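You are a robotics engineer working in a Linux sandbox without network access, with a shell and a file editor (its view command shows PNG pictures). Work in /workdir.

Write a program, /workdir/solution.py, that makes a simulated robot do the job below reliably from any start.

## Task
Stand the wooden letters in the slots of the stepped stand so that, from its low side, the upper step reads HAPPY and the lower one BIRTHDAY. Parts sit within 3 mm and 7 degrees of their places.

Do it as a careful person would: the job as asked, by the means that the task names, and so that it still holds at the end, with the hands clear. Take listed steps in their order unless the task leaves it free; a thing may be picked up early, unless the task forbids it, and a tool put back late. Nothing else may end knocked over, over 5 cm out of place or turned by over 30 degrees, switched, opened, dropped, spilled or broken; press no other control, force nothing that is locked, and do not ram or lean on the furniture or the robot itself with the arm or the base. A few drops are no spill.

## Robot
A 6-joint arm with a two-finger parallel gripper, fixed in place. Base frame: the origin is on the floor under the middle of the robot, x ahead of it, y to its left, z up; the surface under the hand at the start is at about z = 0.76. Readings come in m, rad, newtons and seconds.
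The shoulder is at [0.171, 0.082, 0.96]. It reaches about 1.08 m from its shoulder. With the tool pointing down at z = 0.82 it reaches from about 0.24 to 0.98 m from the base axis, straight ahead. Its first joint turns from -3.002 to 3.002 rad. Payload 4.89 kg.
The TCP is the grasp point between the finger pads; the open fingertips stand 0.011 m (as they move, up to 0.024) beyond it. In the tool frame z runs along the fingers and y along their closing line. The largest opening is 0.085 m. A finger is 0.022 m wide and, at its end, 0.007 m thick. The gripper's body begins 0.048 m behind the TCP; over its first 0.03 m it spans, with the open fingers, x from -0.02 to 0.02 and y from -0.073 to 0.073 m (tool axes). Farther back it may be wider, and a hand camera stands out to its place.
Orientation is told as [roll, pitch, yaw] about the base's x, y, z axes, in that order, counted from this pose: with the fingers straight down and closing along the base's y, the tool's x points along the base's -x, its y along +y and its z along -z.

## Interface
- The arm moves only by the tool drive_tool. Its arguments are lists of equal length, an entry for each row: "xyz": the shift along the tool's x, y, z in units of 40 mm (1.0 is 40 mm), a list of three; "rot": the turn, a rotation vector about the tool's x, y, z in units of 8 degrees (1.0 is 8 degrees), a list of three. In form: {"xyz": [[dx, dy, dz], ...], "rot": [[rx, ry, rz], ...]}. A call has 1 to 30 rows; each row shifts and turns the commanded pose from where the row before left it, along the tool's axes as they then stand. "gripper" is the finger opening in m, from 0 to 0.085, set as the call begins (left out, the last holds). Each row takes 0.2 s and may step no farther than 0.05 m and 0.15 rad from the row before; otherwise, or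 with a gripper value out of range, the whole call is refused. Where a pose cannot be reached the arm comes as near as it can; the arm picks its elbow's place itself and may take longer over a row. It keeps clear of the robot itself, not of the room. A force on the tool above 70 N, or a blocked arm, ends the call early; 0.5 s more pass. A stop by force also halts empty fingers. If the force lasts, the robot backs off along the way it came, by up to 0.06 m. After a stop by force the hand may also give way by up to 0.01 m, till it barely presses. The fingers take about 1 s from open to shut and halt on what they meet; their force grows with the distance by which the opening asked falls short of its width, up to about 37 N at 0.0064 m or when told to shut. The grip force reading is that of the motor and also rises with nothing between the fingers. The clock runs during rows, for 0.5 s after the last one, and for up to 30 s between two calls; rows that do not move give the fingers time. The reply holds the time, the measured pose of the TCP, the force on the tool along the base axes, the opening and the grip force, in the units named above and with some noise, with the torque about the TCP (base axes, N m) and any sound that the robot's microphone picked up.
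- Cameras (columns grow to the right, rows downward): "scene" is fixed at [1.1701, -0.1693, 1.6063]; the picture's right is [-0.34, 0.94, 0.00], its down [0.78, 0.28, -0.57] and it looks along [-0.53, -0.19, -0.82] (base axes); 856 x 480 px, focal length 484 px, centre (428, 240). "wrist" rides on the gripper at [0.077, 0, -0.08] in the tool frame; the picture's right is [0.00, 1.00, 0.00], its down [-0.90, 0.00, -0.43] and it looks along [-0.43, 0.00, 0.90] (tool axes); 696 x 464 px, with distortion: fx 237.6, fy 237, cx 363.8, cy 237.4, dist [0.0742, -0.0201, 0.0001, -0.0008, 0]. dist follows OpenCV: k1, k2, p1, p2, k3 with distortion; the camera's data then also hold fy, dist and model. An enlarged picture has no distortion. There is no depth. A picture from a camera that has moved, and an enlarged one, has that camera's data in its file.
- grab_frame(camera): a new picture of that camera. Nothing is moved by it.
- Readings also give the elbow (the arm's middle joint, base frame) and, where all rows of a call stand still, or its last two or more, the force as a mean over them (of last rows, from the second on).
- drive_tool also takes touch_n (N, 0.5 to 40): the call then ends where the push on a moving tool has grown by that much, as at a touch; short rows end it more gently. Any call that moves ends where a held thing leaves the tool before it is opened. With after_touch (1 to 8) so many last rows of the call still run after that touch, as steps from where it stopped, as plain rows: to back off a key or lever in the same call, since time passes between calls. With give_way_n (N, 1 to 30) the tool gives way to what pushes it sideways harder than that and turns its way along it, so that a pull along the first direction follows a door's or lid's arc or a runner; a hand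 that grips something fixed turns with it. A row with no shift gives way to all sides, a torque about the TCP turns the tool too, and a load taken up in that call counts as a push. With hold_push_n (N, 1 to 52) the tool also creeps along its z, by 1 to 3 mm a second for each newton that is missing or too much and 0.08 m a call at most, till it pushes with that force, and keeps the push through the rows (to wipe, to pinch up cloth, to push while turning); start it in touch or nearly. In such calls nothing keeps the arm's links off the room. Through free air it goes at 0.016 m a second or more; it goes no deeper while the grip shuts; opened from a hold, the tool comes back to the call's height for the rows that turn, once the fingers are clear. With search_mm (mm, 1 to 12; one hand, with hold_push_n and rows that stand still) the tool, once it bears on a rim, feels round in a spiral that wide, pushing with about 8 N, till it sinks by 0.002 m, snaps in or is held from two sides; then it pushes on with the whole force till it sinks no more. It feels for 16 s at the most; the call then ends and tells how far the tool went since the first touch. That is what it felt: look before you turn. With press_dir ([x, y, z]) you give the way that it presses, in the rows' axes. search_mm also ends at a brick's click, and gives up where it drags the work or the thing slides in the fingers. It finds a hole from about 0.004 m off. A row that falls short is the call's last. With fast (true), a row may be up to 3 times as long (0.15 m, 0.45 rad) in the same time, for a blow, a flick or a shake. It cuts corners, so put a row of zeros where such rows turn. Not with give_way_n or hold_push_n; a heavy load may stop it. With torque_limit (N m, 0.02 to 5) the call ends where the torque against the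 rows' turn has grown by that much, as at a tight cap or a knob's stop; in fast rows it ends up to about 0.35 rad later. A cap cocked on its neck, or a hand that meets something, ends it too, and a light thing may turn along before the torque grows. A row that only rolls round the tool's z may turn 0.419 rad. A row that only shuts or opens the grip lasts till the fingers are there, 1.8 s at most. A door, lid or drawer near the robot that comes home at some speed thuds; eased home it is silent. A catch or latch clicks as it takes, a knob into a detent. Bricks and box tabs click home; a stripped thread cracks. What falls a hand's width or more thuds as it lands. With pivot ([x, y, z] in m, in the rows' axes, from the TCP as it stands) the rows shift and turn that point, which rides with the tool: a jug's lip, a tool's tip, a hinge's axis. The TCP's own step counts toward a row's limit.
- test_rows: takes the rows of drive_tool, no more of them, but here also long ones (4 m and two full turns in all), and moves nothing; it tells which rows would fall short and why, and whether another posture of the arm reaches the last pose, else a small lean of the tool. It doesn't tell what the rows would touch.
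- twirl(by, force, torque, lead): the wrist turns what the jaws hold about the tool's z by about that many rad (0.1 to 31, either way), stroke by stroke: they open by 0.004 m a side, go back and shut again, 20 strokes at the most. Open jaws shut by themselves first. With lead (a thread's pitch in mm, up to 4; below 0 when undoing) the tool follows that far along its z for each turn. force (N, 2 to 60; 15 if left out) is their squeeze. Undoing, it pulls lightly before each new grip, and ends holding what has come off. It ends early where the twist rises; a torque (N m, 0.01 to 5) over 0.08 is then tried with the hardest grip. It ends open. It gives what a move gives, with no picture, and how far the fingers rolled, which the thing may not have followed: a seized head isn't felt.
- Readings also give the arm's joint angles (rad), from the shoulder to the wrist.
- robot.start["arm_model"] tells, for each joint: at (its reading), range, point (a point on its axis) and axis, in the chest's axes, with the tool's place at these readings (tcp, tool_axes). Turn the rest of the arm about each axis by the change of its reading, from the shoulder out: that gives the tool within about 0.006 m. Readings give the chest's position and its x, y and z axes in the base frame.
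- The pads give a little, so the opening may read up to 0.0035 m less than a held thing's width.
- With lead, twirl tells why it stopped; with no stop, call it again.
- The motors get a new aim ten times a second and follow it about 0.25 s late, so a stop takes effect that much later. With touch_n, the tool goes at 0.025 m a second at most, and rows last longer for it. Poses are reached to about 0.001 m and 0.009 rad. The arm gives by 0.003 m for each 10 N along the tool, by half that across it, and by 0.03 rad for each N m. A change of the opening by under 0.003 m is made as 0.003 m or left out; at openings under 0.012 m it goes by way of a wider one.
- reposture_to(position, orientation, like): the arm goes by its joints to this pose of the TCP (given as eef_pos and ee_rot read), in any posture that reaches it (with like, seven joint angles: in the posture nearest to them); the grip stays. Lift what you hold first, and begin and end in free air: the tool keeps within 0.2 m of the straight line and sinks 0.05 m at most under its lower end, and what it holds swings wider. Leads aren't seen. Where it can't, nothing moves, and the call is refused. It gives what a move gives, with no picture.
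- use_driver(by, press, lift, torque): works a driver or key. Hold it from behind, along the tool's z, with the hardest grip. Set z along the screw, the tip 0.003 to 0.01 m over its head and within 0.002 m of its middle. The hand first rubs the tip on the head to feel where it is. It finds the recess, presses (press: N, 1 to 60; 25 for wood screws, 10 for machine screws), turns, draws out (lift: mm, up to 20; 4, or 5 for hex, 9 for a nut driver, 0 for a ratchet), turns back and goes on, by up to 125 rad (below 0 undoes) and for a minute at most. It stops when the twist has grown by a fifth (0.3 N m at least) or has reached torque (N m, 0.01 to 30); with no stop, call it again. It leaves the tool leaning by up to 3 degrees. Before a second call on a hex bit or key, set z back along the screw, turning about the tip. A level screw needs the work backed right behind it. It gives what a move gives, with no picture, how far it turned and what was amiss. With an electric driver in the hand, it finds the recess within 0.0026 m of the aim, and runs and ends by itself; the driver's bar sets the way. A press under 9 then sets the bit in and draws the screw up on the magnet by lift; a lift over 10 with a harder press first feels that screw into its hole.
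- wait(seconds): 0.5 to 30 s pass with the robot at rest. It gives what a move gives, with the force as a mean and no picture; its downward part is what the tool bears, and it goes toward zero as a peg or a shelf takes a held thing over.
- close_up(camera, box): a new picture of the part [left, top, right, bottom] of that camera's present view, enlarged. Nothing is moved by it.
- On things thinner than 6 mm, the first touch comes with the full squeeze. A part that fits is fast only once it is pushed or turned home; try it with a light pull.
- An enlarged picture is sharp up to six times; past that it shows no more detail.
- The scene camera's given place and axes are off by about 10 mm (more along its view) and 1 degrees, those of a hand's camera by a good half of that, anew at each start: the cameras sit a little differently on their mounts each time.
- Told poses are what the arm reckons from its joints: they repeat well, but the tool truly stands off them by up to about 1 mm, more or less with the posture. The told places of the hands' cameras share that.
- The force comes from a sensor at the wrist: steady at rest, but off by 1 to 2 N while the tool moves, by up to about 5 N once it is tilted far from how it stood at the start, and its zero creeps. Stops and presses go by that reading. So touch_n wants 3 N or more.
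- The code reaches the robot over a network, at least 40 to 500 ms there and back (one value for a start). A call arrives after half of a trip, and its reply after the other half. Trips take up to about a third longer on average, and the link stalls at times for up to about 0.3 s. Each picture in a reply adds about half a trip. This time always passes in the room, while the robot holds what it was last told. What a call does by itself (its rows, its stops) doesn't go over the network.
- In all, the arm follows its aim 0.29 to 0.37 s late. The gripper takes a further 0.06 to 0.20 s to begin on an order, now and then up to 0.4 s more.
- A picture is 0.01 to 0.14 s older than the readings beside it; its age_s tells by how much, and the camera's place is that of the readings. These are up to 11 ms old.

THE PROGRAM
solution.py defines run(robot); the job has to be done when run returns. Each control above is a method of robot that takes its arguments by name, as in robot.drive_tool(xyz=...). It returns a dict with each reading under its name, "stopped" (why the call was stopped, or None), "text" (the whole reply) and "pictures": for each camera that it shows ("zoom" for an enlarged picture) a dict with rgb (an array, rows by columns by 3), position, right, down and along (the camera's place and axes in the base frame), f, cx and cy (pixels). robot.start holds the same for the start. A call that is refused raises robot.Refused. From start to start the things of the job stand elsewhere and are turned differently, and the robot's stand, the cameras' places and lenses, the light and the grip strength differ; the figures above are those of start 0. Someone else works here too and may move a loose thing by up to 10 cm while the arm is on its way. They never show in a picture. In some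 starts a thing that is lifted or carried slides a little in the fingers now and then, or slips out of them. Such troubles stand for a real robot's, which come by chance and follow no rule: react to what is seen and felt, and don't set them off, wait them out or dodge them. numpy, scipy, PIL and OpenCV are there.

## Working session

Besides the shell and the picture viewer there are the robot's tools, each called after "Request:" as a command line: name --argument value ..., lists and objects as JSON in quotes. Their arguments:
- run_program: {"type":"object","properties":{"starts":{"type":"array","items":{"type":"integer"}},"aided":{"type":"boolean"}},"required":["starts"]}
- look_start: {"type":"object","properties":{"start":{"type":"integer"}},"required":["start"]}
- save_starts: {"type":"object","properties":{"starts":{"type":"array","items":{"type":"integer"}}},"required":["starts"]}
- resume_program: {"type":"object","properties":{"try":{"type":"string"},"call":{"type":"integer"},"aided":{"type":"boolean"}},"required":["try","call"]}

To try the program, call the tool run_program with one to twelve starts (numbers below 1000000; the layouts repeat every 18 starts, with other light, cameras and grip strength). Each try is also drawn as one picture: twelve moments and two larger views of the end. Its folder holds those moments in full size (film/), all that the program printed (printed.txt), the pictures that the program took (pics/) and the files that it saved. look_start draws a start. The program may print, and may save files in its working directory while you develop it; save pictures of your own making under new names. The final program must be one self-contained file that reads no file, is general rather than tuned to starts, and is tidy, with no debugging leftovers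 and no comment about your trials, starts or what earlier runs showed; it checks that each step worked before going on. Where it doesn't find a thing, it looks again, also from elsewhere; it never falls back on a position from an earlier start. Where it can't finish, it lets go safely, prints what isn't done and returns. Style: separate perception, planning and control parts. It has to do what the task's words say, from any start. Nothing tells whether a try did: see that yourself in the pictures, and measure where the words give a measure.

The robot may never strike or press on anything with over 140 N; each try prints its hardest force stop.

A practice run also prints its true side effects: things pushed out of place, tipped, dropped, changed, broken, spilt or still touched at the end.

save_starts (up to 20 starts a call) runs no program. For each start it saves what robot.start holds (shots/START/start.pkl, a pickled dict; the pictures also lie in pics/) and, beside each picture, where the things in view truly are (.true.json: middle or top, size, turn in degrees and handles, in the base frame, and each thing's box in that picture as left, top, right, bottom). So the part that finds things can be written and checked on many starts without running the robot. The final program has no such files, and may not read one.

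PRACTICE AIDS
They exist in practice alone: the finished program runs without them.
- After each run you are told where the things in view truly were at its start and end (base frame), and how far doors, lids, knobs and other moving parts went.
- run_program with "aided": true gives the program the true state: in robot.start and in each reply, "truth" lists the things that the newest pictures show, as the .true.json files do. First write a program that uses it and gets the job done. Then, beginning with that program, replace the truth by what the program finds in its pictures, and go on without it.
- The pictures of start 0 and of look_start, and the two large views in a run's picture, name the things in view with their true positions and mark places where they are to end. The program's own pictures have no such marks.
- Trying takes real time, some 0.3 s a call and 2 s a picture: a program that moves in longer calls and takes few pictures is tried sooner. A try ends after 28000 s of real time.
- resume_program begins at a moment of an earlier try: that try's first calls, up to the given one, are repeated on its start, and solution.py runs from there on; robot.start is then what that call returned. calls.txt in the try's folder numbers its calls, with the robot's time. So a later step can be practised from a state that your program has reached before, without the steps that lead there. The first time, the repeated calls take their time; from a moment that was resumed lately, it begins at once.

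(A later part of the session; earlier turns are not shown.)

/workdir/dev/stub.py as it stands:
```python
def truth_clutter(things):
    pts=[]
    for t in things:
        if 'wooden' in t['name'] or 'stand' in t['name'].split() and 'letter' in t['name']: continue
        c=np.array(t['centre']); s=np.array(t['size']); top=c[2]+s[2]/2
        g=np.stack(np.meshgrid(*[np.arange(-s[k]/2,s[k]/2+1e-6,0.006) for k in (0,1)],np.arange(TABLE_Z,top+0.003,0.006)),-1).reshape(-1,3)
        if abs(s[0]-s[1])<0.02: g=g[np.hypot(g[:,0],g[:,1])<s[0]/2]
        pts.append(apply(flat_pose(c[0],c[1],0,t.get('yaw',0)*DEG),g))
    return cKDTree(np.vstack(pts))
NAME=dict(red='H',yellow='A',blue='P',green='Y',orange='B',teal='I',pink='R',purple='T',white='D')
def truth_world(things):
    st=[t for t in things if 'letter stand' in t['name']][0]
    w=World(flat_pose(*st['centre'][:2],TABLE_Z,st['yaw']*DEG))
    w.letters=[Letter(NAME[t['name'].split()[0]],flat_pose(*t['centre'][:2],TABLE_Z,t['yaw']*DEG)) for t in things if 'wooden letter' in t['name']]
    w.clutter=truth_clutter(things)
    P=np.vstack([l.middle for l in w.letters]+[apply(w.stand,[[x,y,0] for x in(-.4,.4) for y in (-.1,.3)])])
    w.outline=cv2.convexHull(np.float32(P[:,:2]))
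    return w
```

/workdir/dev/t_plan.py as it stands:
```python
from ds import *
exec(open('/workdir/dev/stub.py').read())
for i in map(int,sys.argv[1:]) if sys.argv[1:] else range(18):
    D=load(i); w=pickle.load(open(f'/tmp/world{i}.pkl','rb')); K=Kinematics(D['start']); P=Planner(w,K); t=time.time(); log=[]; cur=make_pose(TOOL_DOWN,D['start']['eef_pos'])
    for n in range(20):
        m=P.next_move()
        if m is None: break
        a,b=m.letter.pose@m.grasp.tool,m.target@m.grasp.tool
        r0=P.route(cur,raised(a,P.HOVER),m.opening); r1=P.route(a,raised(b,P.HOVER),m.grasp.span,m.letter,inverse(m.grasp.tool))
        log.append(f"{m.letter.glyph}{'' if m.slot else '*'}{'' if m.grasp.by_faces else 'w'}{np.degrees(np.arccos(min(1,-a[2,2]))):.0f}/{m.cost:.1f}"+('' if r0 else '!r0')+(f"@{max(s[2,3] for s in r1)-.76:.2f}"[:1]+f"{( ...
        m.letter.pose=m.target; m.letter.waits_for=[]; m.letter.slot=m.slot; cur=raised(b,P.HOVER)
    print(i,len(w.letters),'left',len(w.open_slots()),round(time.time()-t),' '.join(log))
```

```bash
cd /workdir; cat src/35_letters.py
```

```text
# Likenesses from which a letter is taken to be there, and the pixels per metre of a close view.
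LIKELY, CERTAIN, SHARP = 0.5, 0.68, 1200
ANY_POSE = np.array([0.01, 0.01, 0.01, 0.2, 0.2, 0.2])
SLOT_RISES = np.outer(np.arange(0, 13, 1.5) * MM, UP)


def paint_fit(shape, pose, shifts, views, others=()):
    """How much of the letter's painted surface has its colour in the pictures under each shift."""
    total, count = np.zeros(len(shifts)), 0
    for view in views:
        points = apply(pose, shape.paint[shape.sees(shape.paint, apply(inverse(pose), view.eye))])
        points = points[view.shows(points, others)]
        total += view.chance_of(shape.glyph, shifted_pixels(view, points, shifts)).sum(1)
        count += len(points)
    return total / max(count, 30)


def likeness(shape, pose, views, others=()):
    """How well the pictures bear out a letter at this pose by edges and colour, from 0 to 1. Less is asked of
    white paint, which takes on the table's colour in the shade."""
    paint = paint_fit(shape, pose, np.zeros((1, 3)), views, others)[0]
    return edge_support(shape, pose, views, others) * min(1.0, paint / (0.3 if shape.glyph == WHITE else 0.45)) ** 0.5


def best_views(views, point, others=(), count=4):
    """The sharpest views of a point, from directions as different as can be had."""
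    around = point + 0.02 * np.vstack([np.eye(3), -np.eye(3)])
    left, chosen = [view for view in views if view.shows(around, others).mean() > 0.6], []

    def worth(view):
        apart = [np.linalg.norm(unit(view.eye - point) - unit(other.eye - point)) for other in chosen]
        return min(view.scale_at(point), 2500) * (0.05 + min(apart + [0.5]))

    while left and len(chosen) < count:
        chosen.append(max(left, key=worth))
        left = [view for view in left if np.linalg.norm(view.eye - chosen[-1].eye) > 0.03]
    return chosen


def near(boxes, point, distance=0.2):
    return [box for box in boxes if np.linalg.norm(box.pose[:3, 3] - point) < distance + box.half.max()]


def search_letter(shape, poses, shifts, views, spread, others=(), axes=np.eye(3), keep=4):
    """Tries each pose under each shift and fits the best of them. Returns the highest likeness and its pose."""
    tries = []
    for pose in poses:
        fit = edge_fit(shape, pose, shifts, views, others) + 0.3 * paint_fit(shape, pose, shifts, views, others)
        tries.append((fit.max(), shifted(pose, shifts[fit.argmax()])))
    fitted = [align(shape, seed, views, spread, (2.5, 2, 1.5, 1, 0.7, 0.5), others, axes)
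              for seed in best_distinct(tries, keep, np.inf, 17 * DEG)]
    return max(((likeness(shape, pose, views, others), pose) for pose in fitted), key=score_of)


def both_ways(glyph, pose):
    """The pose, and its mirror image if the letter looks different from behind."""
    return [pose] if glyph in SYMMETRIC else [pose, pose @ HALF_TURN]


def look_alikes(pose):
    """The pose, and those in which the painted part of a letter takes up the same room."""
    glyph_middle = UP * (FOOT + HEIGHT) / 2
    return [pose] + [nudged(pose, glyph_middle, np.r_[0, 0, 0, axis * np.pi]) for axis in pose[:3, :3].T]


def table_area(centre, reach, cell):
    ticks = np.arange(-reach, reach, cell)
    return grid(centre[0] + ticks, centre[1] + ticks, [centre[2]])[:, :, 0]


def in_the_open(area, world):
    """Which points of the area are clear of the other things on the table, as far as those are known."""
    return world.clutter is None or world.clutter.query(area)[0] > 7 * MM


def within_table(area, world):
    faces = ConvexHull(world.outline).equations
    return (area[..., :2] @ faces[:, :2].T + faces[:, 2]).max(-1) < 0.04


def colour_contrast(glyph, views, area, heights, world):
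    """For each height over the area, how much more the letter's colour shows there than round about. Known things
    are left out where they may hide that height, and so are known letters of the same colour."""
    points = area.reshape(-1, 3)
    twins = [letter.box for letter in world.letters if letter.glyph == glyph]
    tops = [(box.corners()[:, 2].max() - world.table_z, box) for box in world.boxes()]
    total, weight = np.zeros((2, len(heights), len(points)), np.float32)
    for view, (level, height) in product(views, enumerate(heights)):
        pixels = shifted_pixels(view, points, UP[None] * height)[0]
        clear = view.clear_at(pixels, twins + [box for top, box in tops if top > height + 0.03])
        clear = clear * np.float32(min(view.focal / 500, 1))
        total[level] += clear * view.chance_of(glyph, pixels)
        weight[level] += clear
    votes = (total / (weight + 0.5)).reshape(-1, *area.shape[:2])
    across = np.array([0, 1, 1]) / (area[1, 0, 0] - area[0, 0, 0])
    return ndimage.gaussian_filter(votes, 7 * MM * across) - 1.5 * ndimage.gaussian_filter(votes, 30 * MM * across)


def sighting(glyph, pose, views):
    """A letter as it was seen. One that has fallen counts as confirmed only if it was seen from close by."""
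    letter = Letter(glyph, pose)
    letter.confirmed = letter.upright or sum(view.scale_at(letter.middle) > SHARP for view in views) > 1
    return letter


def standing_sightings(glyph, views, area, world):
    """Letters of this kind that seem to stand on the table: (likeness, letter)."""
    contrast = colour_contrast(glyph, views, area, (0.022, 0.038, 0.054), world).mean(0) * in_the_open(area, world)
    for x, y in peaks(contrast, 9, 1 + 2 * world.missing().count(glyph)):
        others = near(world.boxes(), area[x, y])
        chosen = best_views(views, area[x, y] + LETTER_MIDDLE, others)
        if len(chosen) > 1 and contrast[x, y] > 0.08:
            poses = [flat_pose(*area[x, y], yaw * DEG) for yaw in range(0, 180 if glyph in SYMMETRIC else 360, 10)]
            score, pose = search_letter(SHAPES[glyph], poses, shifts_within(0.018, 2 * MM), chosen, ON_TABLE, others)
            if box_gap(stacked([LETTER_BOX.placed(pose)]), stacked(world.stand_boxes())) > -3 * MM:
                yield score, sighting(glyph, pose, chosen)


def fit_in_slot(shape, slot, views, world, others):
    """The likeness and pose of a letter in a slot, either way round and however deep. It is to be expected in a
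    slot of its own, so a likeness counts for more there."""
    poses = both_ways(shape.glyph, slot.seat(world.stand))
    score, pose = search_letter(shape, poses, SLOT_RISES, views, ANY_POSE * 0.1, others)
    return score + 0.12 * (slot.glyph == shape.glyph), pose


def seated_sightings(glyph, views, _area, world):
    """Letters of this kind that seem to stand in any of the open slots: (likeness, letter)."""
    for slot in world.open_slots():
        seat = slot.seat(world.stand)
        others = near(world.boxes(), seat[:3, 3])
        chosen = best_views(views, apply(seat, LETTER_MIDDLE + UP * SLOT_DEPTH), others)
        if len(chosen) > 1 and paint_fit(SHAPES[glyph], seat, SLOT_RISES, chosen, others).max() > 0.12:
            score, pose = fit_in_slot(SHAPES[glyph], slot, chosen, world, others)
            yield score, sighting(glyph, pose, chosen)


@lru_cache
def attitudes():
    """Rotations spread over all the ways that a letter can lie, those square to the table among them."""
    rotations = []
    for slant in np.arange(0, 181, 15) * DEG:
        around = max(1, 4 * round(6 * np.sin(slant)))
        rotations += [(yaw, slant, roll) for roll in np.arange(around) * 2 * np.pi / around
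                      for yaw in np.arange(0, 360, 15) * DEG]
    return Rotation.from_euler("ZYZ", rotations).as_matrix()


def colour_poses(shape, spot, views, others, count=150):
    """The poses round a spot in which most of the letter's body falls on its colour and the space next to it not."""
    body = shape.paint[::4] - shape.paint.mean(0)
    halo = LETTER_BOX.grown(4 * MM).skin(16 * MM) - shape.paint.mean(0)
    weights = np.r_[np.full(len(body), 1 / len(body)), np.full(len(halo), -0.5 / len(halo))]
    ticks = np.arange(-30, 31) * 2 * MM
    cube = spot + grid(ticks, ticks, ticks).reshape(-1, 3)
    shown = [(view.shows(cube, others), view.chance_of(shape.glyph, view.project(cube))) for view in views]
    votes = sum(seen * chance for seen, chance in shown) / (sum(seen for seen, _ in shown) + 0.3)
    votes = votes.reshape((len(ticks),) * 3) ** 2
    turned = np.vstack([body, halo]) @ attitudes().transpose(0, 2, 1)
    shifts = shifts_within(8 * MM, 4 * MM, np.array([-8, -4, 0, 4, 8]) * MM)
    fits = []
    for shift in shifts:
        cells = np.int32((turned + shift) / (2 * MM) + 30.5).clip(0, 60)
        fits.append(votes[cells[..., 0], cells[..., 1], cells[..., 2]] @ weights)
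    fits = np.array(fits)
    return [make_pose(attitudes()[i], spot + shifts[fits[:, i].argmax()] - attitudes()[i] @ shape.paint.mean(0))
            for i in np.argsort(-fits.max(0))[:count]]


def put_to_rest(shape, pose, table_z):
    """The poses close to this one in which the letter lies or stands squarely on the table."""
    for normal, depth in shape.rests:
        facing = pose[:3, :3] @ normal
        level = nudged(pose, LETTER_MIDDLE, np.r_[0, 0, 0, np.cross(facing, -UP)])
        height = apply(level, normal * depth)[2] - table_z
        if facing[2] < -np.cos(12 * DEG) and abs(height) < 6 * MM:
            yield raised(level, -height)


def settle(shape, guess, views, world, others):
    """The likeness and pose of a letter about here, whichever way round, given that it rests on the table or
    leans on something."""
    _, pose = search_letter(shape, look_alikes(guess), shifts_within(4 * MM, 2 * MM), views, ANY_POSE * 0.2, others)
    fits = [(0.0, pose)]
    for rest in put_to_rest(shape, pose, world.table_z):
        rest = align(shape, rest, views, ON_TABLE, (1.5, 1, 0.7, 0.5), others)
        fits.append((likeness(shape, rest, views, others), rest))
    body = apply(pose, shape.paint)
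    sunk = np.mean([box.holds(body) for box in world.stand_boxes()], 1).max()
    if (others and box_gap(stacked([LETTER_BOX.placed(pose)]), stacked(others)) < 3 * MM and sunk < 0.3
            and apply(pose, shape.points)[:, 2].min() > world.table_z - 3 * MM):
        fits.append((likeness(shape, pose, views, others) - 0.04, pose))
    return max(fits, key=score_of)


def fallen_sightings(glyph, views, area, world):
    """Letters of this kind that seem to lie or lean anywhere over the area: (likeness, letter)."""
    shape, heights = SHAPES[glyph], np.arange(0.002, 0.135, 0.006)
    contrast = colour_contrast(glyph, views, area, heights, world)
    contrast = ndimage.gaussian_filter1d(contrast, 1.0, 0, mode="nearest")
    by_stand = world.stand_boxes()[0].grown(0.03).holds(area)
    contrast *= in_the_open(area, world) & within_table(area, world) & (by_stand | (heights < 0.05)[:, None, None])
    for level, x, y in peaks(contrast, (11, 11, 11), 2 + world.missing().count(glyph)):
        spot = area[x, y] + UP * max(heights[level], 8 * MM)
        others = near(world.boxes(), spot, 0.12)
        chosen = best_views(views, spot, others)
        if len(chosen) > 1 and contrast[level, x, y] > 0.06:
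            shifts = shifts_within(4 * MM, 2 * MM, np.arange(-4, 5, 2) * MM)
            _, pose = search_letter(shape, colour_poses(shape, spot, chosen, others), shifts, chosen, ANY_POSE,
                                    others, keep=10)
            score, pose = settle(shape, pose, chosen, world, others)
            yield score, sighting(glyph, pose, chosen)


def find_missing(world, views, area, searches):
    """Adds the likeliest sightings of missing letters to the world, as far as there is room for them. Each find
    may explain what another letter leans on or is hidden by, so the search goes on while it finds any."""
    def add_above(least):
        for score, seen in sorted(sightings, key=score_of, reverse=True):
            if score > least and seen.glyph in world.missing() and all(
                    np.linalg.norm(seen.middle - other.middle) > 13 * MM for other in world.letters):
                world.add(seen)

    lost_before = np.inf
    while len(world.lost) < lost_before:
        lost_before, sightings = len(world.lost), []
        for search in searches:
            for glyph in sorted(set(world.missing())):
                sightings += search(glyph, views, area, world)
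            add_above(CERTAIN)
        add_above(LIKELY)


def recheck_letter(letter, views, world):
    """The likeness and pose of a letter where it was last seen, from several sides."""
    others = near(world.boxes(letter), letter.middle)
    in_slot = [fit_in_slot(letter.shape, letter.slot, views, world, others)] if letter.slot else []
    return max(in_slot + [settle(letter.shape, letter.pose, views, world, others)], key=score_of)


def refine_letter(letter, view, others):
    """The likeness and pose of a letter that may stand a little aside of where it was last seen."""
    poses = [nudged(letter.pose, LETTER_MIDDLE, np.r_[0, 0, 0, UP * angle * DEG]) for angle in range(-12, 13, 4)]
    return search_letter(letter.shape, poses, shifts_within(9 * MM, MM), [view], ON_TABLE, near(others, letter.middle))


def refine_along(letter, direction, distances_mm, view, others):
    """The likeness and pose of a letter that is guided by the pads or a slot and may have slid one way."""
    sideways = unit(np.cross(direction, np.eye(3)[abs(direction).argmin()]))
    axes = np.column_stack([sideways, np.cross(direction, sideways), direction])
    others, spread = near(others, letter.middle), np.array([0.3 * MM, 0.3 * MM, 2 * MM, 0.002, 0.002, 0.002])
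    stayed, slid = (search_letter(letter.shape, [letter.pose], np.outer(distances, direction * MM), [view], spread,
                                  others, axes) for distances in ((-0.5, 0, 0.5), np.arange(*distances_mm, 0.5)))
    return slid if score_of(slid) > score_of(stayed) + 0.03 else stayed
```

```bash
cd /workdir/dev; (OMP_NUM_THREADS=1 timeout 570 python3 -u t_plan.py 0 1 2 3 4 5 6 7 8 > /tmp/p1.txt) & OMP_NUM_THREADS=1 timeout 570 python3 -u t_plan.py 9 10 11 12 13 14 15 16 17 > /tmp/p2.txt; wait; cat /tmp/p1.txt /tmp/p2.txt | cut -c1-230
```

```text
Traceback (most recent call last):
  File "/workdir/dev/t_plan.py", line 6, in <module>
    m=P.next_move()
  File "/workdir/dev/lib.py", line 1511, in next_move
    if move := self.urgent_move():
               ~~~~~~~~~~~~~~~~^^
  File "/workdir/dev/lib.py", line 1502, in urgent_move
    for letter in sorted(self.world.loose(), key=lambda one: not one.waits_for):
                  ~~~~~~^^^^^^^^^^^^^^^^^^^^^^^^^^^^^^^^^^^^^^^^^^^^^^^^^^^^^^^
  File "/workdir/dev/lib.py", line 1502, in <lambda>
    for letter in sorted(self.world.loose(), key=lambda one: not one.waits_for):
                                                                 ^^^^^^^^^^^^^
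AttributeError: 'Letter' object has no attribute 'waits_for'
Traceback (most recent call last):
  File "/workdir/dev/t_plan.py", line 6, in <module>
    m=P.next_move()
  File "/workdir/dev/lib.py", line 1511, in next_move
    if move := self.urgent_move():
               ~~~~~~~~~~~~~~~~^^
  File "/workdir/dev/lib.py", line 1502, in urgent_move
    for letter in sorted(self.world.loose(), key=lambda one: not one.waits_for):
                  ~~~~~~^^^^^^^^^^^^^^^^^^^^^^^^^^^^^^^^^^^^^^^^^^^^^^^^^^^^^^^
  File "/workdir/dev/lib.py", line 1502, in <lambda>
    for letter in sorted(self.world.loose(), key=lambda one: not one.waits_for):
                                                                 ^^^^^^^^^^^^^
AttributeError: 'Letter' object has no attribute 'waits_for'
```

```bash
cd /workdir; cat src/20_view.py src/25_stand.py src/40_clutter.py src/50_kin.py
```

```text
# ======================================================================================
# Perception
# ======================================================================================

TABLE_RGB = np.array([190.0, 125.0, 60.0])
# Each surface as it looks from lit to shaded where the table looks like TABLE_RGB: (spread, share, colours).
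PALETTE = {
    "H": (0.065, 1, "aa5b52 9a3830 711c11 6a260d 561404 470905"),
    "A": (0.045, 1, "e1b44c c8a030 c18b1c a97903 9f710a 754408 744501"),
    "P": (0.045, 1, "6b7abb 3a519e 2a3a78 42354a 282947"),
    "Y": (0.060, 1, "699052 365f27 494417 303b11 19390f 322a06"),
    "B": (0.045, 1, "e78666 e06940 d05020 b74c20 90370c 8b2d05"),
    "I": (0.045, 1, "668f88 467d79 625d47 29605c 2e4137"),
    "R": (0.040, 1, "ea91a3 d76d87 93424e 8e4738 6b2929"),
    "T": (0.040, 1, "9f7db5 885da7 6c408b 542d42 37181c"),
    "D": (0.028, 1, "f0e8dc d0c3b4 b0a490 97816c 846349 504338"),
    "table": (0.028, 8, "e0b8a0 c79a7a b98153 ba7c42 be7c33 c88a30 b77223 a0612e 9d5b21 8e4e12 70400e"),
    "dark": (0.045, 2, "6b5549 624634 432815 2d1c11 321904 1c0d05"),
}
SURFACES, WHITE = list(PALETTE), "D"


def tone(rgb):
    """Hue and saturation as two numbers, and a little of the brightness as a third."""
    root = np.sqrt(np.asarray(rgb, np.float32) / np.float32(TABLE_RGB) + 0.03)
    red, green, blue = np.moveaxis(root / root.mean(-1, keepdims=True), -1, 0)
    return np.stack([1.3 * (red - green), 0.6 * (blue - green), 0.25 * np.log(root.mean(-1))], -1)


def grid(*ticks):
    return np.stack(np.meshgrid(*ticks, indexing="ij"), -1)


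@lru_cache
def surface_odds():
    """For each surface and each of 64 x 64 x 64 colours, the chance (0 to 255) that the colour shows it."""
    tones, densities = tone(grid(*[np.arange(2, 256, 4)] * 3).reshape(-1, 3)), []
    for spread, share, colours in PALETTE.values():
        known = tone([list(bytes.fromhex(colour)) for colour in colours.split()])
        nearness = [np.exp(-0.5 * ((tones - shade) ** 2).sum(1) / spread ** 2) for shade in known]
        densities.append(share * np.mean(nearness, 0) / spread ** 2)
    return np.uint8(255 * np.array(densities) / (np.sum(densities, 0) + 0.3))


@dataclass
class Mount:
    """How a camera truly sits: in the frame that the robot tells for it, and higher. And how the table looks to it."""
    offset: np.ndarray = field(default_factory=lambda: np.eye(4))
    lift: float = 0.0
    table_rgb: np.ndarray = field(default_factory=TABLE_RGB.copy)


def told_camera(picture):
    axes = np.column_stack([picture["right"], picture["down"], picture["along"]])
    return make_pose(Rotation.from_matrix(axes).as_matrix(), picture["position"])


def sample(image, pixels):
    pixels = np.float32(pixels)
    return cv2.remap(image, pixels[..., 0], pixels[..., 1], cv2.INTER_LINEAR, borderMode=cv2.BORDER_REPLICATE)


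class View:
    """An undistorted picture with its camera, and the parts of the robot that may be in the way."""

    def __init__(self, picture, mount, in_the_way=()):
        self.rgb = np.asarray(picture["rgb"], np.uint8)
        self.size = np.array(self.rgb.shape[1::-1])
        self.focal = picture["f"]
        self.centre = np.array([picture["cx"], picture["cy"]]) - 0.5
        self.told, self.mount, self.in_the_way = told_camera(picture), mount, list(in_the_way)
        self.smooth = cv2.GaussianBlur(np.float32(self.rgb), (0, 0), 0.8)
        self.level = float(np.percentile(self.smooth[::4, ::4].max(2), 75)) + 1
        self.edge_maps = {}

    @property
    def camera(self):
        return self.camera_at(self.mount.offset)

    def camera_at(self, offset):
        return raised(self.told @ offset, self.mount.lift)

    @property
    def eye(self):
        return self.camera[:3, 3]

    def pixels(self, in_camera):
        return in_camera[..., :2] / np.maximum(in_camera[..., 2:], 1e-3) * self.focal + self.centre

    def project(self, points):
        return self.pixels(apply(inverse(self.camera), points))

    def scale_at(self, point):
        """Pixels per metre."""
        return self.focal / max(apply(inverse(self.camera), point)[2], 1e-3)

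    def inside(self, pixels, margin=3):
        return ((pixels >= margin) & (pixels <= self.size - 1 - margin)).all(-1)

    def shows(self, points, others=()):
        seen = self.inside(self.project(points))
        for box in self.in_the_way + list(others):
            seen &= ~box.hides(points, self.eye)
        return seen

    def cover(self, boxes):
        """The mask of the pixels that these boxes take up."""
        mask = np.zeros(self.rgb.shape[:2], np.uint8)
        for box in boxes:
            outline = self.project(box.corners()).clip(-1e4, 1e4)
            cv2.fillConvexPoly(mask, cv2.convexHull(np.int32(outline.round())), 1)
        return mask > 0

    def edges_of(self, shape, pose, others=()):
        """The visible edge points of a shape: in its own frame, as pixels, and their normals in the picture."""
        points, tangents = shape.edges(apply(inverse(pose), self.eye))
        seen = self.shows(apply(pose, points), others)
        points, tangents = points[seen], tangents[seen]
        pixels = self.project(apply(pose, points))
        run = self.project(apply(pose, points + tangents * MM)) - pixels
        long = np.linalg.norm(run, axis=1) > 0.2 * MM * self.scale_at(apply(pose, shape.middle))
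        return points[long], pixels[long], unit(run[long, ::-1] * (-1, 1))

    @cached_property
    def colours(self):
        """Each pixel's place in surface_odds, with the light's colour and the exposure taken out."""
        rgb = self.smooth * np.float32(TABLE_RGB / self.mount.table_rgb)
        coarse = rgb[::4, ::4]
        wood = np.linalg.norm(tone(coarse)[..., :2], axis=2) < 0.07
        gain = TABLE_RGB.sum() / np.percentile(coarse[wood].sum(1), 55) if wood.mean() > 0.05 else 1.0
        return np.int32(np.clip(rgb * np.clip(gain, 0.6, 1.6), 0, 255) / 4) @ np.int32([4096, 64, 1])

    def chance_of(self, surface, pixels):
        cells = np.int32(np.clip(pixels + 0.5, 0, self.size - 1))
        return surface_odds()[SURFACES.index(surface)][self.colours[cells[..., 1], cells[..., 0]]] / np.float32(255)

    def clear_at(self, pixels, boxes=()):
        """Which pixels lie in the picture and are taken up neither by the robot nor by the boxes."""
        cells = np.int32(np.clip(pixels + 0.5, 0, self.size - 1))
        return self.inside(pixels) & ~self.cover(self.in_the_way + list(boxes))[cells[..., 1], cells[..., 0]]

    def _map_edges(self, shrink):
        """For each of eight directions, how much more of an edge lies at a pixel than round about it."""
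        small = cv2.resize(self.smooth, tuple(-(-self.size // shrink)), interpolation=cv2.INTER_AREA)
        dx, dy = (cv2.Sobel(small, cv2.CV_32F, *order, scale=1 / 8) / self.level for order in ((1, 0), (0, 1)))
        xx, xy, yy = ((a * b).sum(2) for a, b in ((dx, dx), (dx, dy), (dy, dy)))
        strength, angle = xx + yy, np.arctan2(2 * xy, xx - yy)
        clear = strength / (strength + 0.025 ** 2)
        maps = []
        for direction in np.arange(8) * np.pi / 4:
            fitting = clear * np.clip(np.cos(angle - direction), 0, 1) ** 3
            near = cv2.GaussianBlur(cv2.dilate(np.float32(fitting), np.ones((2, 2))), (0, 0), 0.8)
            near = (near + near[np.r_[1:len(near), -1]][:, np.r_[1:near.shape[1], -1]]) / 2
            maps.append(np.int8(120 * (near - 0.7 * cv2.blur(near, (15, 15)))))
        return np.stack(maps)

    def edge_scores(self, pixels, normals, shrink=1):
        """Looks up the edge maps of the picture made so many times smaller; what lies outside scores nothing."""
        if shrink not in self.edge_maps:
            self.edge_maps[shrink] = self._map_edges(shrink)
        direction = np.int32(np.round(np.arctan2(normals[..., 1], normals[..., 0]) * 8 / np.pi)) % 8
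        cells = np.int32(np.clip(pixels + 0.5, 0, self.size - 1)) // shrink
        return self.edge_maps[shrink][direction, cells[..., 1], cells[..., 0]] * self.inside(pixels) / 120

    def nearest_edges(self, pixels, normals, reach):
        """For each pixel, the offset along its normal to the likeliest edge, and how clear that edge is (0 to 1)."""
        offsets = np.arange(-2 * reach - 1.5, 2 * reach + 1.6, 0.5)
        line = pixels[:, None] + offsets[:, None] * normals[:, None]
        beside = normals[:, None, ::-1] * (-1, 1)
        profile = sum(sample(self.smooth, line + k * beside) for k in (-1.5, 0, 1.5)) / 3
        slope = np.linalg.norm(profile[:, 2:] - profile[:, :-2], axis=2) / self.level
        before, here, after, offsets = slope[:, :-2], slope[:, 1:-1], slope[:, 2:], offsets[2:-2]
        clear = here ** 2 / (here ** 2 + 0.03 ** 2) * ((here >= before) & (here > after))
        best = (clear * here ** 0.3 * np.exp(-0.5 * (offsets / reach) ** 2)).argmax(1)
        before, here, after, clear = (a[np.arange(len(best)), best] for a in (before, here, after, clear))
        fraction = 0.25 * (before - after) / np.minimum(before - 2 * here + after, -1e-6)
        return offsets[best] + np.clip(fraction, -1, 1), clear


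score_of = itemgetter(0)
ON_TABLE = np.array([0.02, 0.02, 0.0003, 0.002, 0.002, 0.3])


def nudged(pose, middle, step, axes=np.eye(3)):
    """The pose after a shift and a turn about a point of the thing, both given along these axes."""
    rotation = turn(axes @ step[3:6]) @ pose[:3, :3]
    return make_pose(rotation, apply(pose, middle) + axes @ step[:3] - rotation @ middle)


def align(shape, pose, views, spread, reaches_mm, others=(), axes=np.eye(3), mount_spread=None):
    """Fits a shape's edges to those of the pictures. The spread tells how far the pose may be off in shift and
    turn. With a mount_spread, the mount that the views share is corrected as well."""
    spread = np.array(spread) if mount_spread is None else np.r_[spread, mount_spread]
    mounts = [view.mount.offset for view in views]
    step = np.zeros(len(spread))

    def mount_at(index, step):
        return mounts[index] if mount_spread is None else mounts[index] @ make_pose(turn(step[9:]), step[6:9])

    def projected(matches, step):
        moved = nudged(pose, shape.middle, step, axes)
        return np.concatenate([
            (views[i].pixels(apply(inverse(views[i].camera_at(mount_at(i, step))) @ moved, points)) * normals).sum(1)
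            for i, points, normals, *_ in matches])

    for reach_mm in reaches_mm:
        matches, moved = [], nudged(pose, shape.middle, step, axes)
        for i, view in enumerate(views):
            points, pixels, normals = view.edges_of(shape, moved, others)
            if len(points) >= 10:
                reach = max(1.0, reach_mm * MM * view.scale_at(apply(moved, points.mean(0))))
                offsets, clear = view.nearest_edges(pixels, normals, reach)
                matches.append((i, points, normals, (pixels * normals).sum(1) + offsets, clear,
                                np.full(len(points), reach / 2)))
        if not matches:
            break
        target, clear, width = (np.concatenate([match[k] for match in matches]) for k in (3, 4, 5))
        here = projected(matches, step)
        slopes = np.column_stack([(projected(matches, step + 1e-5 * e) - here) / 1e-5 for e in np.eye(len(step))])
        change = np.zeros(len(step))
        for _ in range(4):
            misses = (target - here - slopes @ change) / width
            weights = clear / (1 + misses ** 2) / (3 * width) ** 2
            change = np.linalg.solve(slopes.T @ (slopes * weights[:, None]) + np.diag(spread ** -2),
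                                     slopes.T @ (weights * (target - here)) - step / spread ** 2)
        step += change
        for i, view in enumerate(views):
            view.mount.offset = mount_at(i, step)
    return nudged(pose, shape.middle, step, axes)


def edge_matches(shape, pose, views, others=()):
    """For each visible edge point of the shape, how well the pictures bear it out, from 0 to 1."""
    matches = []
    for view in views:
        points, pixels, normals = view.edges_of(shape, pose, others)
        if len(points):
            reach = max(0.8, 0.5 * MM * view.scale_at(apply(pose, points.mean(0))))
            offsets, clear = view.nearest_edges(pixels, normals, reach)
            matches.extend(clear * np.exp(-0.5 * (offsets / reach) ** 2))
    return matches


def edge_support(shape, pose, views, others=()):
    """The share of the shape's visible edges that the pictures bear out; low if little of it is in view."""
    matches = edge_matches(shape, pose, views, others)
    return sum(matches) / max(len(matches), 30)


def shifts_within(reach, step, heights=(0.0,)):
    ticks = np.arange(-round(reach / step), round(reach / step) + 1) * step
    shifts = grid(ticks, ticks, heights).reshape(-1, 3)
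    return shifts[np.linalg.norm(shifts[:, :2], axis=1) < reach + step / 2]


def shifted_pixels(view, points, shifts):
    """The pixels of the points under each shift, as an array of shifts by points."""
    back = inverse(view.camera)
    return view.pixels(np.float32(apply(back, points)) + np.float32(shifts @ back[:3, :3].T)[:, None])


def edge_fit(shape, pose, shifts, views, others=()):
    """How well the shape's edges meet those of the pictures under each shift."""
    total, count = np.zeros(len(shifts)), 0
    step = np.linalg.norm(np.diff(shifts, axis=0), axis=1).min()
    for view in views:
        points, _, normals = view.edges_of(shape, pose, others)
        if len(points):
            points = apply(pose, points)
            shrink = 2 ** int(np.clip(np.log2(step * view.scale_at(points.mean(0)) / 1.8), 0, 3))
            total += view.edge_scores(shifted_pixels(view, points, shifts), normals, shrink).sum(1)
            count += len(points)
    return total / max(count, 30)


def best_distinct(tries, count, distance, angle):
    """The poses of the best (score, pose) tries, leaving out those close to a better one."""
    chosen = []
    for _, pose in sorted(tries, key=score_of, reverse=True):
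        if len(chosen) < count and all(np.greater(pose_gap(pose, other), (distance, angle)).any() for other in chosen):
            chosen.append(pose)
    return chosen


def peaks(scores, spacing, count):
    """Indices of the highest local maxima."""
    found = np.argwhere((scores == ndimage.maximum_filter(scores, spacing)) & (scores > scores.min()))
    return found[np.argsort(-scores[tuple(found.T)])[:count]]


def dark_bars(view, count=3):
    """Poses at which the picture has a dark bar of the stand's size with brighter table on all four sides."""
    cell = 6 * MM
    ticks = np.arange(-1.3, 1.3, cell)
    plane = grid(ticks, ticks, [TABLE_Z + 0.04])[:, :, 0]
    pixels = view.project(plane)
    red = np.log(sample(view.smooth[..., 0], pixels) + 10)
    known = view.clear_at(pixels) & (abs(np.linalg.norm(plane[..., :2], axis=2) - 0.75) < 0.55)
    middle, found = (len(ticks) - 1) / 2, []
    for yaw in np.arange(0, 180, 4):
        rotation = cv2.getRotationMatrix2D((middle, middle), -float(yaw), 1)
        value, weight = (cv2.warpAffine(np.float32(a), rotation, red.shape) for a in (red * known, known))

        def mean(length, width, along=0, across=0, unknown=np.nan):
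            size = (round(width / cell), round(length / cell))
            share = cv2.blur(weight, size)
            means = np.where(share > 0.5, cv2.blur(value, size) / (share + 1e-6), unknown)
            return np.roll(means, (round(along / cell), round(across / cell)), (0, 1))

        inner = np.max([mean(0.11, 0.065, along, unknown=9) for along in (-0.115, 0, 0.115)], 0)
        sides = np.minimum(mean(0.3, 0.03, 0, 0.085, 0), mean(0.3, 0.03, 0, -0.085, 0))
        ends = np.minimum(mean(0.03, 0.07, 0.22, 0, 4.5), mean(0.03, 0.07, -0.22, 0, 4.5))
        contrast = np.minimum(sides - inner, 0.8) + np.minimum(ends - inner, 0.8) + 0.2 * (sides + ends - 2 * inner)
        for index in peaks(contrast, 21, count):
            spot = turn(UP * yaw * DEG) @ np.append((index - middle) * cell, 0) + ticks.mean()
            found.append((contrast[tuple(index)], flat_pose(*spot[:2], TABLE_Z, yaw * DEG)))
    return best_distinct(found, count, 0.06, np.inf)


def stand_support(pose, views, others=()):
    """How well the pictures bear out the stand. Only its crosswise edges tell a shift along its length."""
    crosswise = np.mean(edge_matches(STAND_CROSSWISE, pose, views, others) + [0.6] * 5)
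    return min(edge_support(STAND, pose, views, others), crosswise + 0.1)


def search_stand(views, guess, reach, turns_deg, spread=ON_TABLE, others=()):
    """How well the pictures bear out the stand near a guess, and its pose there."""
    shifts, tries = shifts_within(reach, 3 * MM), []
    for angle in turns_deg:
        pose = guess @ flat_pose(0, 0, 0, angle * DEG)
        fit = edge_fit(STAND, pose, shifts, views, others)
        tries += [(fit[i], shifted(pose, shifts[i])) for i in np.argsort(-fit)[:6]]
    poses = [align(STAND, pose, views, spread, (3, 2, 1.5, 1, 0.7, 0.5), others)
             for pose in best_distinct(tries, 4, 5 * MM, 2 * DEG)]
    return max(((stand_support(pose, views, others), pose) for pose in poses), key=score_of)


UNCALIBRATED = np.array([0.02, 0.02, 0.01, 0.015, 0.015, 0.3])
NUDGED = np.array([0.004, 0.004, 0.0003, 0.001, 0.001, 0.02])
STAND_FOUND = 0.65


def follow_stand(views, world):
    """How well the pictures bear out the stand at or close to its last known pose, and its pose there."""
    others = world.letter_boxes()
    pose = align(STAND, world.stand, views, NUDGED / 2, (1.5, 1, 0.7, 0.5), others)
    support = stand_support(pose, views, others)
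    if support < STAND_FOUND:
        better, elsewhere = search_stand(views, world.stand, 12 * MM, (-2, 0, 2), NUDGED, others)
        if better > support + 0.08:
            return better, elsewhere
    return support, pose


def find_stand(views, least=STAND_FOUND):
    """The stand's rough pose from the first picture that shows it clearly, wherever it is; None if none does."""
    turns = [side + angle for side in (0, 180) for angle in np.arange(-7.5, 8, 1.5)]
    for view in views:
        support, pose = max((search_stand([view], bar, 0.033, turns, UNCALIBRATED) for bar in dark_bars(view)),
                            key=score_of, default=(0.0, None))
        if support > least:
            return flat_pose(*pose[:2, 3], TABLE_Z, yaw_of(pose))
    return None


def find_moved_stand(views, world):
    """The pose of a stand that has been pushed aside; None if it is not found."""
    support, pose = search_stand(views, world.stand, 0.105, np.arange(-21, 22, 1.5))
    return pose if support > STAND_FOUND else find_stand(views)


def calibrate(views, guess):
    """Finds how the hand's camera sits from views of the stand taken all round. Returns the stand's pose.
    Such views tell heights poorly, so all that the camera sees is lifted till the stand rests on the table."""
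    corners = np.vstack([box.corners() for box in STAND_BOXES])
    sightings = []
    for view in views:
        support, pose = search_stand([view], guess, 0.036, np.arange(-4.5, 5, 1.5), UNCALIBRATED)
        sightings.append(view.project(apply(pose, corners)) if support > 0.45 else None)
    spread = np.array([0.05, 0.05, 0.002, 0.001, 0.001, 0.1] + [0.006] * 3 + [0.01] * 3)

    def misses(step):
        views[0].mount.offset = make_pose(turn(step[9:]), step[6:9])
        points = apply(nudged(guess, STAND.middle, step), corners)
        return np.concatenate([step / spread] + [(view.project(points) - seen).ravel()
                                                 for view, seen in zip(views, sightings) if seen is not None])

    step = least_squares(misses, np.zeros(12), x_scale=spread, loss="soft_l1").x
    misses(step)
    stand = align(STAND, nudged(guess, STAND.middle, step), views, spread[:6], (2, 1.5, 1, 0.7, 0.5, 0.5),
                  mount_spread=spread[6:])
    views[0].mount.lift += TABLE_Z - stand[2, 3]
    return raised(stand, TABLE_Z - stand[2, 3])


def table_colour(views, stand):
    """The colour that the table round the stand has in these pictures."""
    points = apply(stand, grid(np.arange(-0.3, 0.3, 0.008), np.arange(-0.14, 0.1, 0.008), [0]).reshape(-1, 3))
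    boxes = [box.grown(0.015).placed(stand) for box in STAND_BOXES]
    colours = [sample(view.smooth, view.project(points)[None])[0][view.shows(points, boxes)] for view in views]
    return np.median(np.vstack(colours), 0)


def carve(views, area, heights, known):
    """For each height over the area: in how many views bare table lies behind it, and in how many something else.
    Where a picture is burnt out, pale things look like wood, so it does not count as bare."""
    bare, other = np.zeros((2, len(heights), *area.shape[:2]), np.int16)
    for view in views:
        wood = surface_odds()[SURFACES.index("table")][view.colours] > 128
        surely = ndimage.binary_erosion(wood & (view.smooth[..., 1] < 225), np.ones((3, 3)))
        label = np.where(surely, 1, np.where(wood, 0, 2))
        label[view.cover(view.in_the_way + known)] = 0
        label = np.pad(label[1:-1, 1:-1], 1)
        pixels = shifted_pixels(view, area.reshape(-1, 3), np.outer(heights, UP))
        cells = np.int32(np.clip(pixels + 0.5, 0, view.size - 1))
        seen = label[cells[..., 1], cells[..., 0]].reshape(bare.shape)
        bare += seen == 1
        other += seen == 2
    return bare, other


def column_heights(solid, flared_layers=8):
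    """How many layers high things stand over each cell, with a margin. Low things may flare out like a bowl."""
    def tidied(layers, margin):
        layers = ndimage.grey_opening(ndimage.grey_closing(layers, 2), 4)
        return ndimage.grey_dilation(layers, footprint=np.hypot(*np.mgrid[-2:3, -2:3]) < margin)

    layer, flared = ndimage.binary_opening(solid[0], np.ones((3, 3))), np.zeros(solid.shape[1:], int)
    for level in range(flared_layers):
        layer = solid[level] & ndimage.binary_dilation(layer)
        flared[layer] = level + 1
    return np.maximum(tidied(np.cumprod(solid, 0).sum(0), 2.3), tidied(flared, 1.5))


def glass_rings(views, area):
    """Large circles on the table, as the rims of glass covers make them: centre and radius."""
    cell, points = area[1, 0, 0] - area[0, 0, 0], area.reshape(-1, 3)
    lines, weight = np.zeros((8, len(points)), np.float32), np.zeros(len(points), np.float32)
    for view in views:
        pixels = view.project(points)
        seen = np.flatnonzero(view.clear_at(pixels))
        dx, dy = (view.project(points[seen] + step) - pixels[seen] for step in np.eye(3)[:2] * MM)
        sharpness = np.minimum(np.linalg.norm(dx, axis=1) * np.linalg.norm(dy, axis=1), 1)
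        weight[seen] += sharpness
        for k, angle in enumerate(np.arange(8) * np.pi / 8):
            run = dy * np.cos(angle) - dx * np.sin(angle)
            lines[k, seen] += sharpness * view.edge_scores(pixels[seen], run[:, ::-1] * (-1, 1))
    lines = np.clip(lines / (weight + 0.3), 0, 0.15).reshape(8, *area.shape[:2])
    most, radii = np.zeros((2, *area.shape[:2]), np.float32)
    for radius in np.arange(0.07, 0.2, cell / 2):
        votes = np.zeros_like(most)
        for angle in np.arange(64) * np.pi / 32:
            offset = np.round(radius / cell * np.array([np.cos(angle), np.sin(angle)])).astype(int)
            votes += np.roll(lines[round(angle * 8 / np.pi) % 8], -offset, (0, 1)) / 64 / 0.15
        most, radii = np.maximum(most, votes), np.where(votes > most, radius, radii)
    return [(area[x, y], radii[x, y]) for x, y in peaks(most, 41, 8) if most[x, y] > 0.8]


def map_table(views, world):
    """Gives the world the table's outline, and points that fill whatever else stands on the table."""
    area, heights = table_area(world.stand[:3, 3], 0.8, 8 * MM), np.arange(0, 0.26, 0.012)
    bare, other = carve(views, area, heights, [box.grown(4 * MM) for box in world.boxes()])
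    wood = bare[0] > other[0]
    # The table is the bare wood that hangs together with the stand, if need be by way of the letters.
    bridges = np.any([box.grown(0.04).holds(area) for box in world.boxes()], 0)
    seen = ndimage.binary_opening(wood & (bare[0] >= 2), np.ones((3, 3)))
    patches, _ = ndimage.label(seen | bridges)
    table = (patches == patches[len(area) // 2, len(area) // 2]) & (seen | world.stand_boxes()[0].grown(MM).holds(area))
    hull = cv2.convexHull(np.int32(np.argwhere(table)[:, ::-1]))
    on_table = cv2.fillConvexPoly(np.zeros(table.shape, np.uint8), hull, 1) > 0
    world.outline = np.float32(area[hull[:, 0, 1], hull[:, 0, 0], :2])

    layers = column_heights((bare == 0) & (other >= 2) & ndimage.binary_erosion(on_table, iterations=2))
    points = [area[layers > level] + UP * height for level, height in enumerate(heights)]
    for centre, radius in glass_rings(views, table_area(world.stand[:3, 3], 0.66, 3 * MM)):
        distance = np.linalg.norm(area - centre, axis=2)
        if wood[distance < 0.9 * radius].mean() > 0.6 and all(
                np.linalg.norm(box.pose[:2, 3] - centre[:2]) > radius for box in world.boxes()):
            angles = np.arange(0, 2 * np.pi, 6 * MM / radius)
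            rim = centre + radius * np.column_stack([np.cos(angles), np.sin(angles), 0 * angles])
            disc = np.vstack([rim, area[distance < radius]])
            points += [disc + UP * height for height in np.linspace(0, 1.4 * radius, 24)]
    world.clutter = cKDTree(np.vstack(points + [[(0, 0, 0)]]))


# ======================================================================================
# Planning
# ======================================================================================

class Kinematics:
    """Closed-form joint angles of the arm in its elbow-up posture."""
    MIN_ELBOW, MAX_ROLL, MAX_SWING = 0.1, 3.0, 2.0
    SPARE = 0.12

    def __init__(self, start):
        model, chest = start["arm_model"], np.array(start["chest position"])
        points, axes = np.array(model["point"]) + chest, np.array(model["axis"])
        self.base = points[0]
        self.upper = np.linalg.norm(np.cross(points[3] - points[1], axes[1]))
        self.fore = np.linalg.norm(np.cross(points[4] - points[3], axes[1]))
        self.side = (points[5] - points[0]) @ axes[1]
        self.wrist = abs((points[6] - points[5]) @ axes[5])
        self.hand = (model["tcp"] + chest - points[5]) @ axes[6]

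    def solve(self, pose, spare=0.0):
        """Swing of the first joint, roll of the last, and points along wrist and forearm. None if the pose is out
        of reach, or leaves a joint less travel than is to be kept spare."""
        x, z = pose[:3, 0], pose[:3, 2]
        centre = pose[:3, 3] - self.hand * z - self.base
        distance = np.hypot(*centre[:2])
        if distance < 0.28 + spare / 6:
            return None
        swing = np.arctan2(centre[1], centre[0]) - np.arcsin(self.side / distance)
        ahead, left = np.array([np.cos(swing), np.sin(swing), 0]), np.array([-np.sin(swing), np.cos(swing), 0])
        link = unit(np.cross(z, left))
        end = centre - self.wrist * link
        out, up = end @ ahead, end[2]
        bend = (out ** 2 + up ** 2 - self.upper ** 2 - self.fore ** 2) / (2 * self.upper * self.fore)
        roll = np.arctan2(-x @ np.cross(z, link), -x @ link)
        if not (-0.9 + spare / 2 < bend < np.cos(self.MIN_ELBOW + spare) and abs(roll) < self.MAX_ROLL - spare
                and abs(swing) < self.MAX_SWING - spare and abs(z @ left) < 0.94 - spare / 3):
            return None
        lift = np.arctan2(out, up) - np.arctan2(self.fore * np.sqrt(1 - bend ** 2), self.upper + self.fore * bend)
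        elbow = self.upper * (np.sin(lift) * ahead + np.cos(lift) * UP)
        forearm = np.linspace(out * ahead + up * UP, elbow, 5)
        return swing, roll, self.base + np.vstack([centre, end, forearm])

    def reaches(self, *poses):
        return all(self.solve(pose, self.SPARE) is not None for pose in poses)

    def line(self, start, goal, stride, twist=0.13):
        """Poses along a straight way. The tool leans over by the shortest arc and rolls within its joint's range."""
        from_z, to_z = start[:3, 2], goal[:3, 2]
        lean = unit(np.cross(from_z, to_z)) * np.arccos(np.clip(from_z @ to_z, -1, 1))
        roll = yaw_of((turn(lean) @ start[:3, :3]).T @ goal[:3, :3])
        a, b = self.solve(start), self.solve(goal)
        if a is not None and b is not None:
            by_joints = (b[1] - a[1]) - (b[0] - a[0])
            roll += 2 * np.pi * round((by_joints - roll) / (2 * np.pi))
        shift = goal[:3, 3] - start[:3, 3]
        count = int(np.ceil(max(1, np.linalg.norm(shift) / stride, np.hypot(roll, np.linalg.norm(lean)) / twist)))
        return [make_pose(turn(lean * share) @ start[:3, :3] @ turn(UP * roll * share), start[:3, 3] + shift * share)
                for share in np.arange(1, count + 1) / count]
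```

```bash
cd /workdir/dev; sed -i 's/^    for n in range(20):/    for l in w.letters: l.waits_for=[]\n    for n in range(20):/' t_plan.py; (OMP_NUM_THREADS=1 timeout 570 python3 -u t_plan.py 0 1 2 3 4 5 6 7 8 > /tmp/p1.txt) & OMP_NUM_THREADS=1 timeout 570 python3 -u t_plan.py 9 10 11 12 13 14 15 16 17 > /tmp/p2.txt; wait; cat /tmp/p1.txt /tmp/p2.txt | cut -c1-230
```

```text
0 13 left 0 62 B0/0.6@15 Y0/1.0@14 H0/1.0@15 A0/1.2@15 I0/1.2@15 D0/1.3@15 T0/1.4@15 R0/1.4@15 H0/0.5@18 P0/0.7@18 A10/1.1@20 P0/1.4@20 Y20/1.9@20
1 13 left 0 51 B0/0.6@15 Y0/0.6@15 A0/1.0@15 H0/1.0@15 R0/1.2@14 I0/1.2@15 D0/1.4@15 T0/1.4@15 Y0/0.6@18 A0/0.6@18 H10/1.0@20 P10/1.1@20 P0/1.3@20
2 13 left 0 64 Y0/0.7@15 H0/1.1@15 T0/1.1@15 B0/0.9@15 A0/1.1@15 D0/1.4@15 I0/1.5@15 R0/1.3@15 P0/0.6@18 H0/0.7@20 P10/1.2@20 A30/4.6@20 Y*w30/2.2@13 Y10/1.1@20
3 13 left 0 59 Y0/0.6@15 B0/0.8@15 H0/1.1@15 I0/1.2@15 D0/1.3@15 R0/1.5@15 T0/1.9@15 A10/2.2@15 P0/0.7@18 H10/1.0@18 P10/1.1@20 A30/4.7@24 Y*40/2.6@13 Y10/1.1@20
4 13 left 0 63 B0/1.1@15 H0/1.1@15 Y0/0.7@15 T0/1.1@15 R0/1.3@15 D0/1.1@15 I0/1.3@15 A0/1.7@15 H0/0.6@18 P0/0.6@18 P10/1.1@20 A10/2.0@24 Y0/2.4@24
5 13 left 0 63 B0/0.6@15 Y0/0.7@15 H0/1.0@15 A0/1.1@15 I0/1.2@15 D0/1.3@15 R0/1.4@20 T0/1.6@15 A0/0.5@18 Y0/0.6@18 H10/1.0@20 P10/1.2@20 P0/1.7@20
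6 13 left 0 70 B0/0.7@14 Y0/0.9@15 T0/1.0@15 I0/1.2@15 H0/1.3@15 A0/1.2@15 R0/1.4@15 D0/1.5@15 P0/0.6@18 H10/1.0@18 P10/1.6@29 Y10/1.7@20 A30/4.6@20
7 13 left 0 44 B0/0.8@14 Y0/0.9@15 H0/1.1@15 A0/1.2@15 R0/1.2@14 T0/1.2@15 I0/1.3@15 D0/1.3@15 A0/0.6@18 P0/0.7@18 Y20/1.4@20 P0/1.9@20 H30/2.1@20
8 13 left 0 46 B0/0.6@15 Y0/1.0@15 D0/1.1@15 I0/1.1@15 H0/1.2@15 A0/1.3@15 R10/1.7@15 T20/2.9@18 H0/0.6@18 P0/0.7@18 P10/1.1@20 A10/2.0@24 Y*w30/2.4@14 Y10/1.0@20
9 13 left 0 53 Y0/0.8@15 B0/0.9@15 H0/1.1@15 A0/1.2@15 I0/1.2@15 T0/1.3@15 D0/2.1@15 R0/2.2@15 P0/0.5@18 H0/0.6@20 P10/0.9@20 Y10/1.1@20 A10/2.0@24
10 13 left 0 55 Y0/0.8@14 A0/1.0@15 T0/1.2@15 R0/1.2@15 D0/1.3@15 B0/0.8@15 I0/1.4@15 H0/1.9@15 P0/0.6@18 Y0/0.7@18 A10/1.0@20 P20/4.0@24 H*w15/1.7@13 H10/0.9@20
11 13 left 0 66 Y0/0.7@14 B0/0.8@15 A0/1.0@15 I0/1.3@15 H10/1.3@15 R0/1.7@15 D0/1.7@15 T*w30/2.5@18 T0/1.1@15 A0/0.5@18 P0/0.5@18 H10/1.0@20 P0/1.4@20 Y*w30/2.2@13 Y10/1.0@20
12 13 left 0 55 B0/0.6@15 Y0/1.0@14 A0/1.3@15 H0/1.3@15 R0/1.3@15 D0/1.5@15 T0/1.6@15 I30/4.6@18 Y0/0.5@18 P0/0.6@18 H0/0.6@18 P0/1.4@20 A20/2.6@24
13 13 left 0 55 Y0/0.8@14 I0/1.1@15 H0/1.2@14 D0/1.6@15 B0/1.6@15 T10/1.8@15 A20/2.5@18 R20/3.1@18 P0/0.5@18 P10/0.9@20 A20/1.4@20 Y10/1.6@20 H30/4.6@20
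14 13 left 0 44 B0/0.6@15 H0/1.0@14 A0/1.1@15 T0/1.4@15 R0/1.2@15 Y20/1.4@15 D0/1.6@18 I10/2.4@15 P0/0.6@18 H0/0.7@20 P10/1.0@20 Y10/1.1@20 A*40/1.6@12 A0/1.3@20
15 13 left 0 47 Y0/0.7@14 R0/1.1@15 H0/1.1@15 T0/1.2@15 D0/1.2@15 I0/1.3@15 A0/1.2@15 B50/3.8@18 P0/0.5@18 H0/0.6@18 Y20/1.1@18 P0/1.3@20 A*40/2.6@13 A0/1.3@20
16 13 left 0 68 B0/0.9@20 I0/1.0@15 A10/1.3@15 R0/1.2@15 T0/1.5@15 D0/1.5@15 H0/2.0@18 Y20/2.6@18 H0/0.6@18 P0/0.7@20 P10/1.2@20 Y30/5.8@24 A*w30/5.0@12 A0/1.1@20
17 13 left 0 64 Y0/0.8@15 B0/0.9@15 A0/1.1@15 H0/1.1@15 R0/1.1@14 D0/1.2@15 T0/1.3@15 I0/1.6@15 A0/0.6@18 Y0/0.7@18 H10/1.0@20 P10/1.1@20 P0/1.4@20
```

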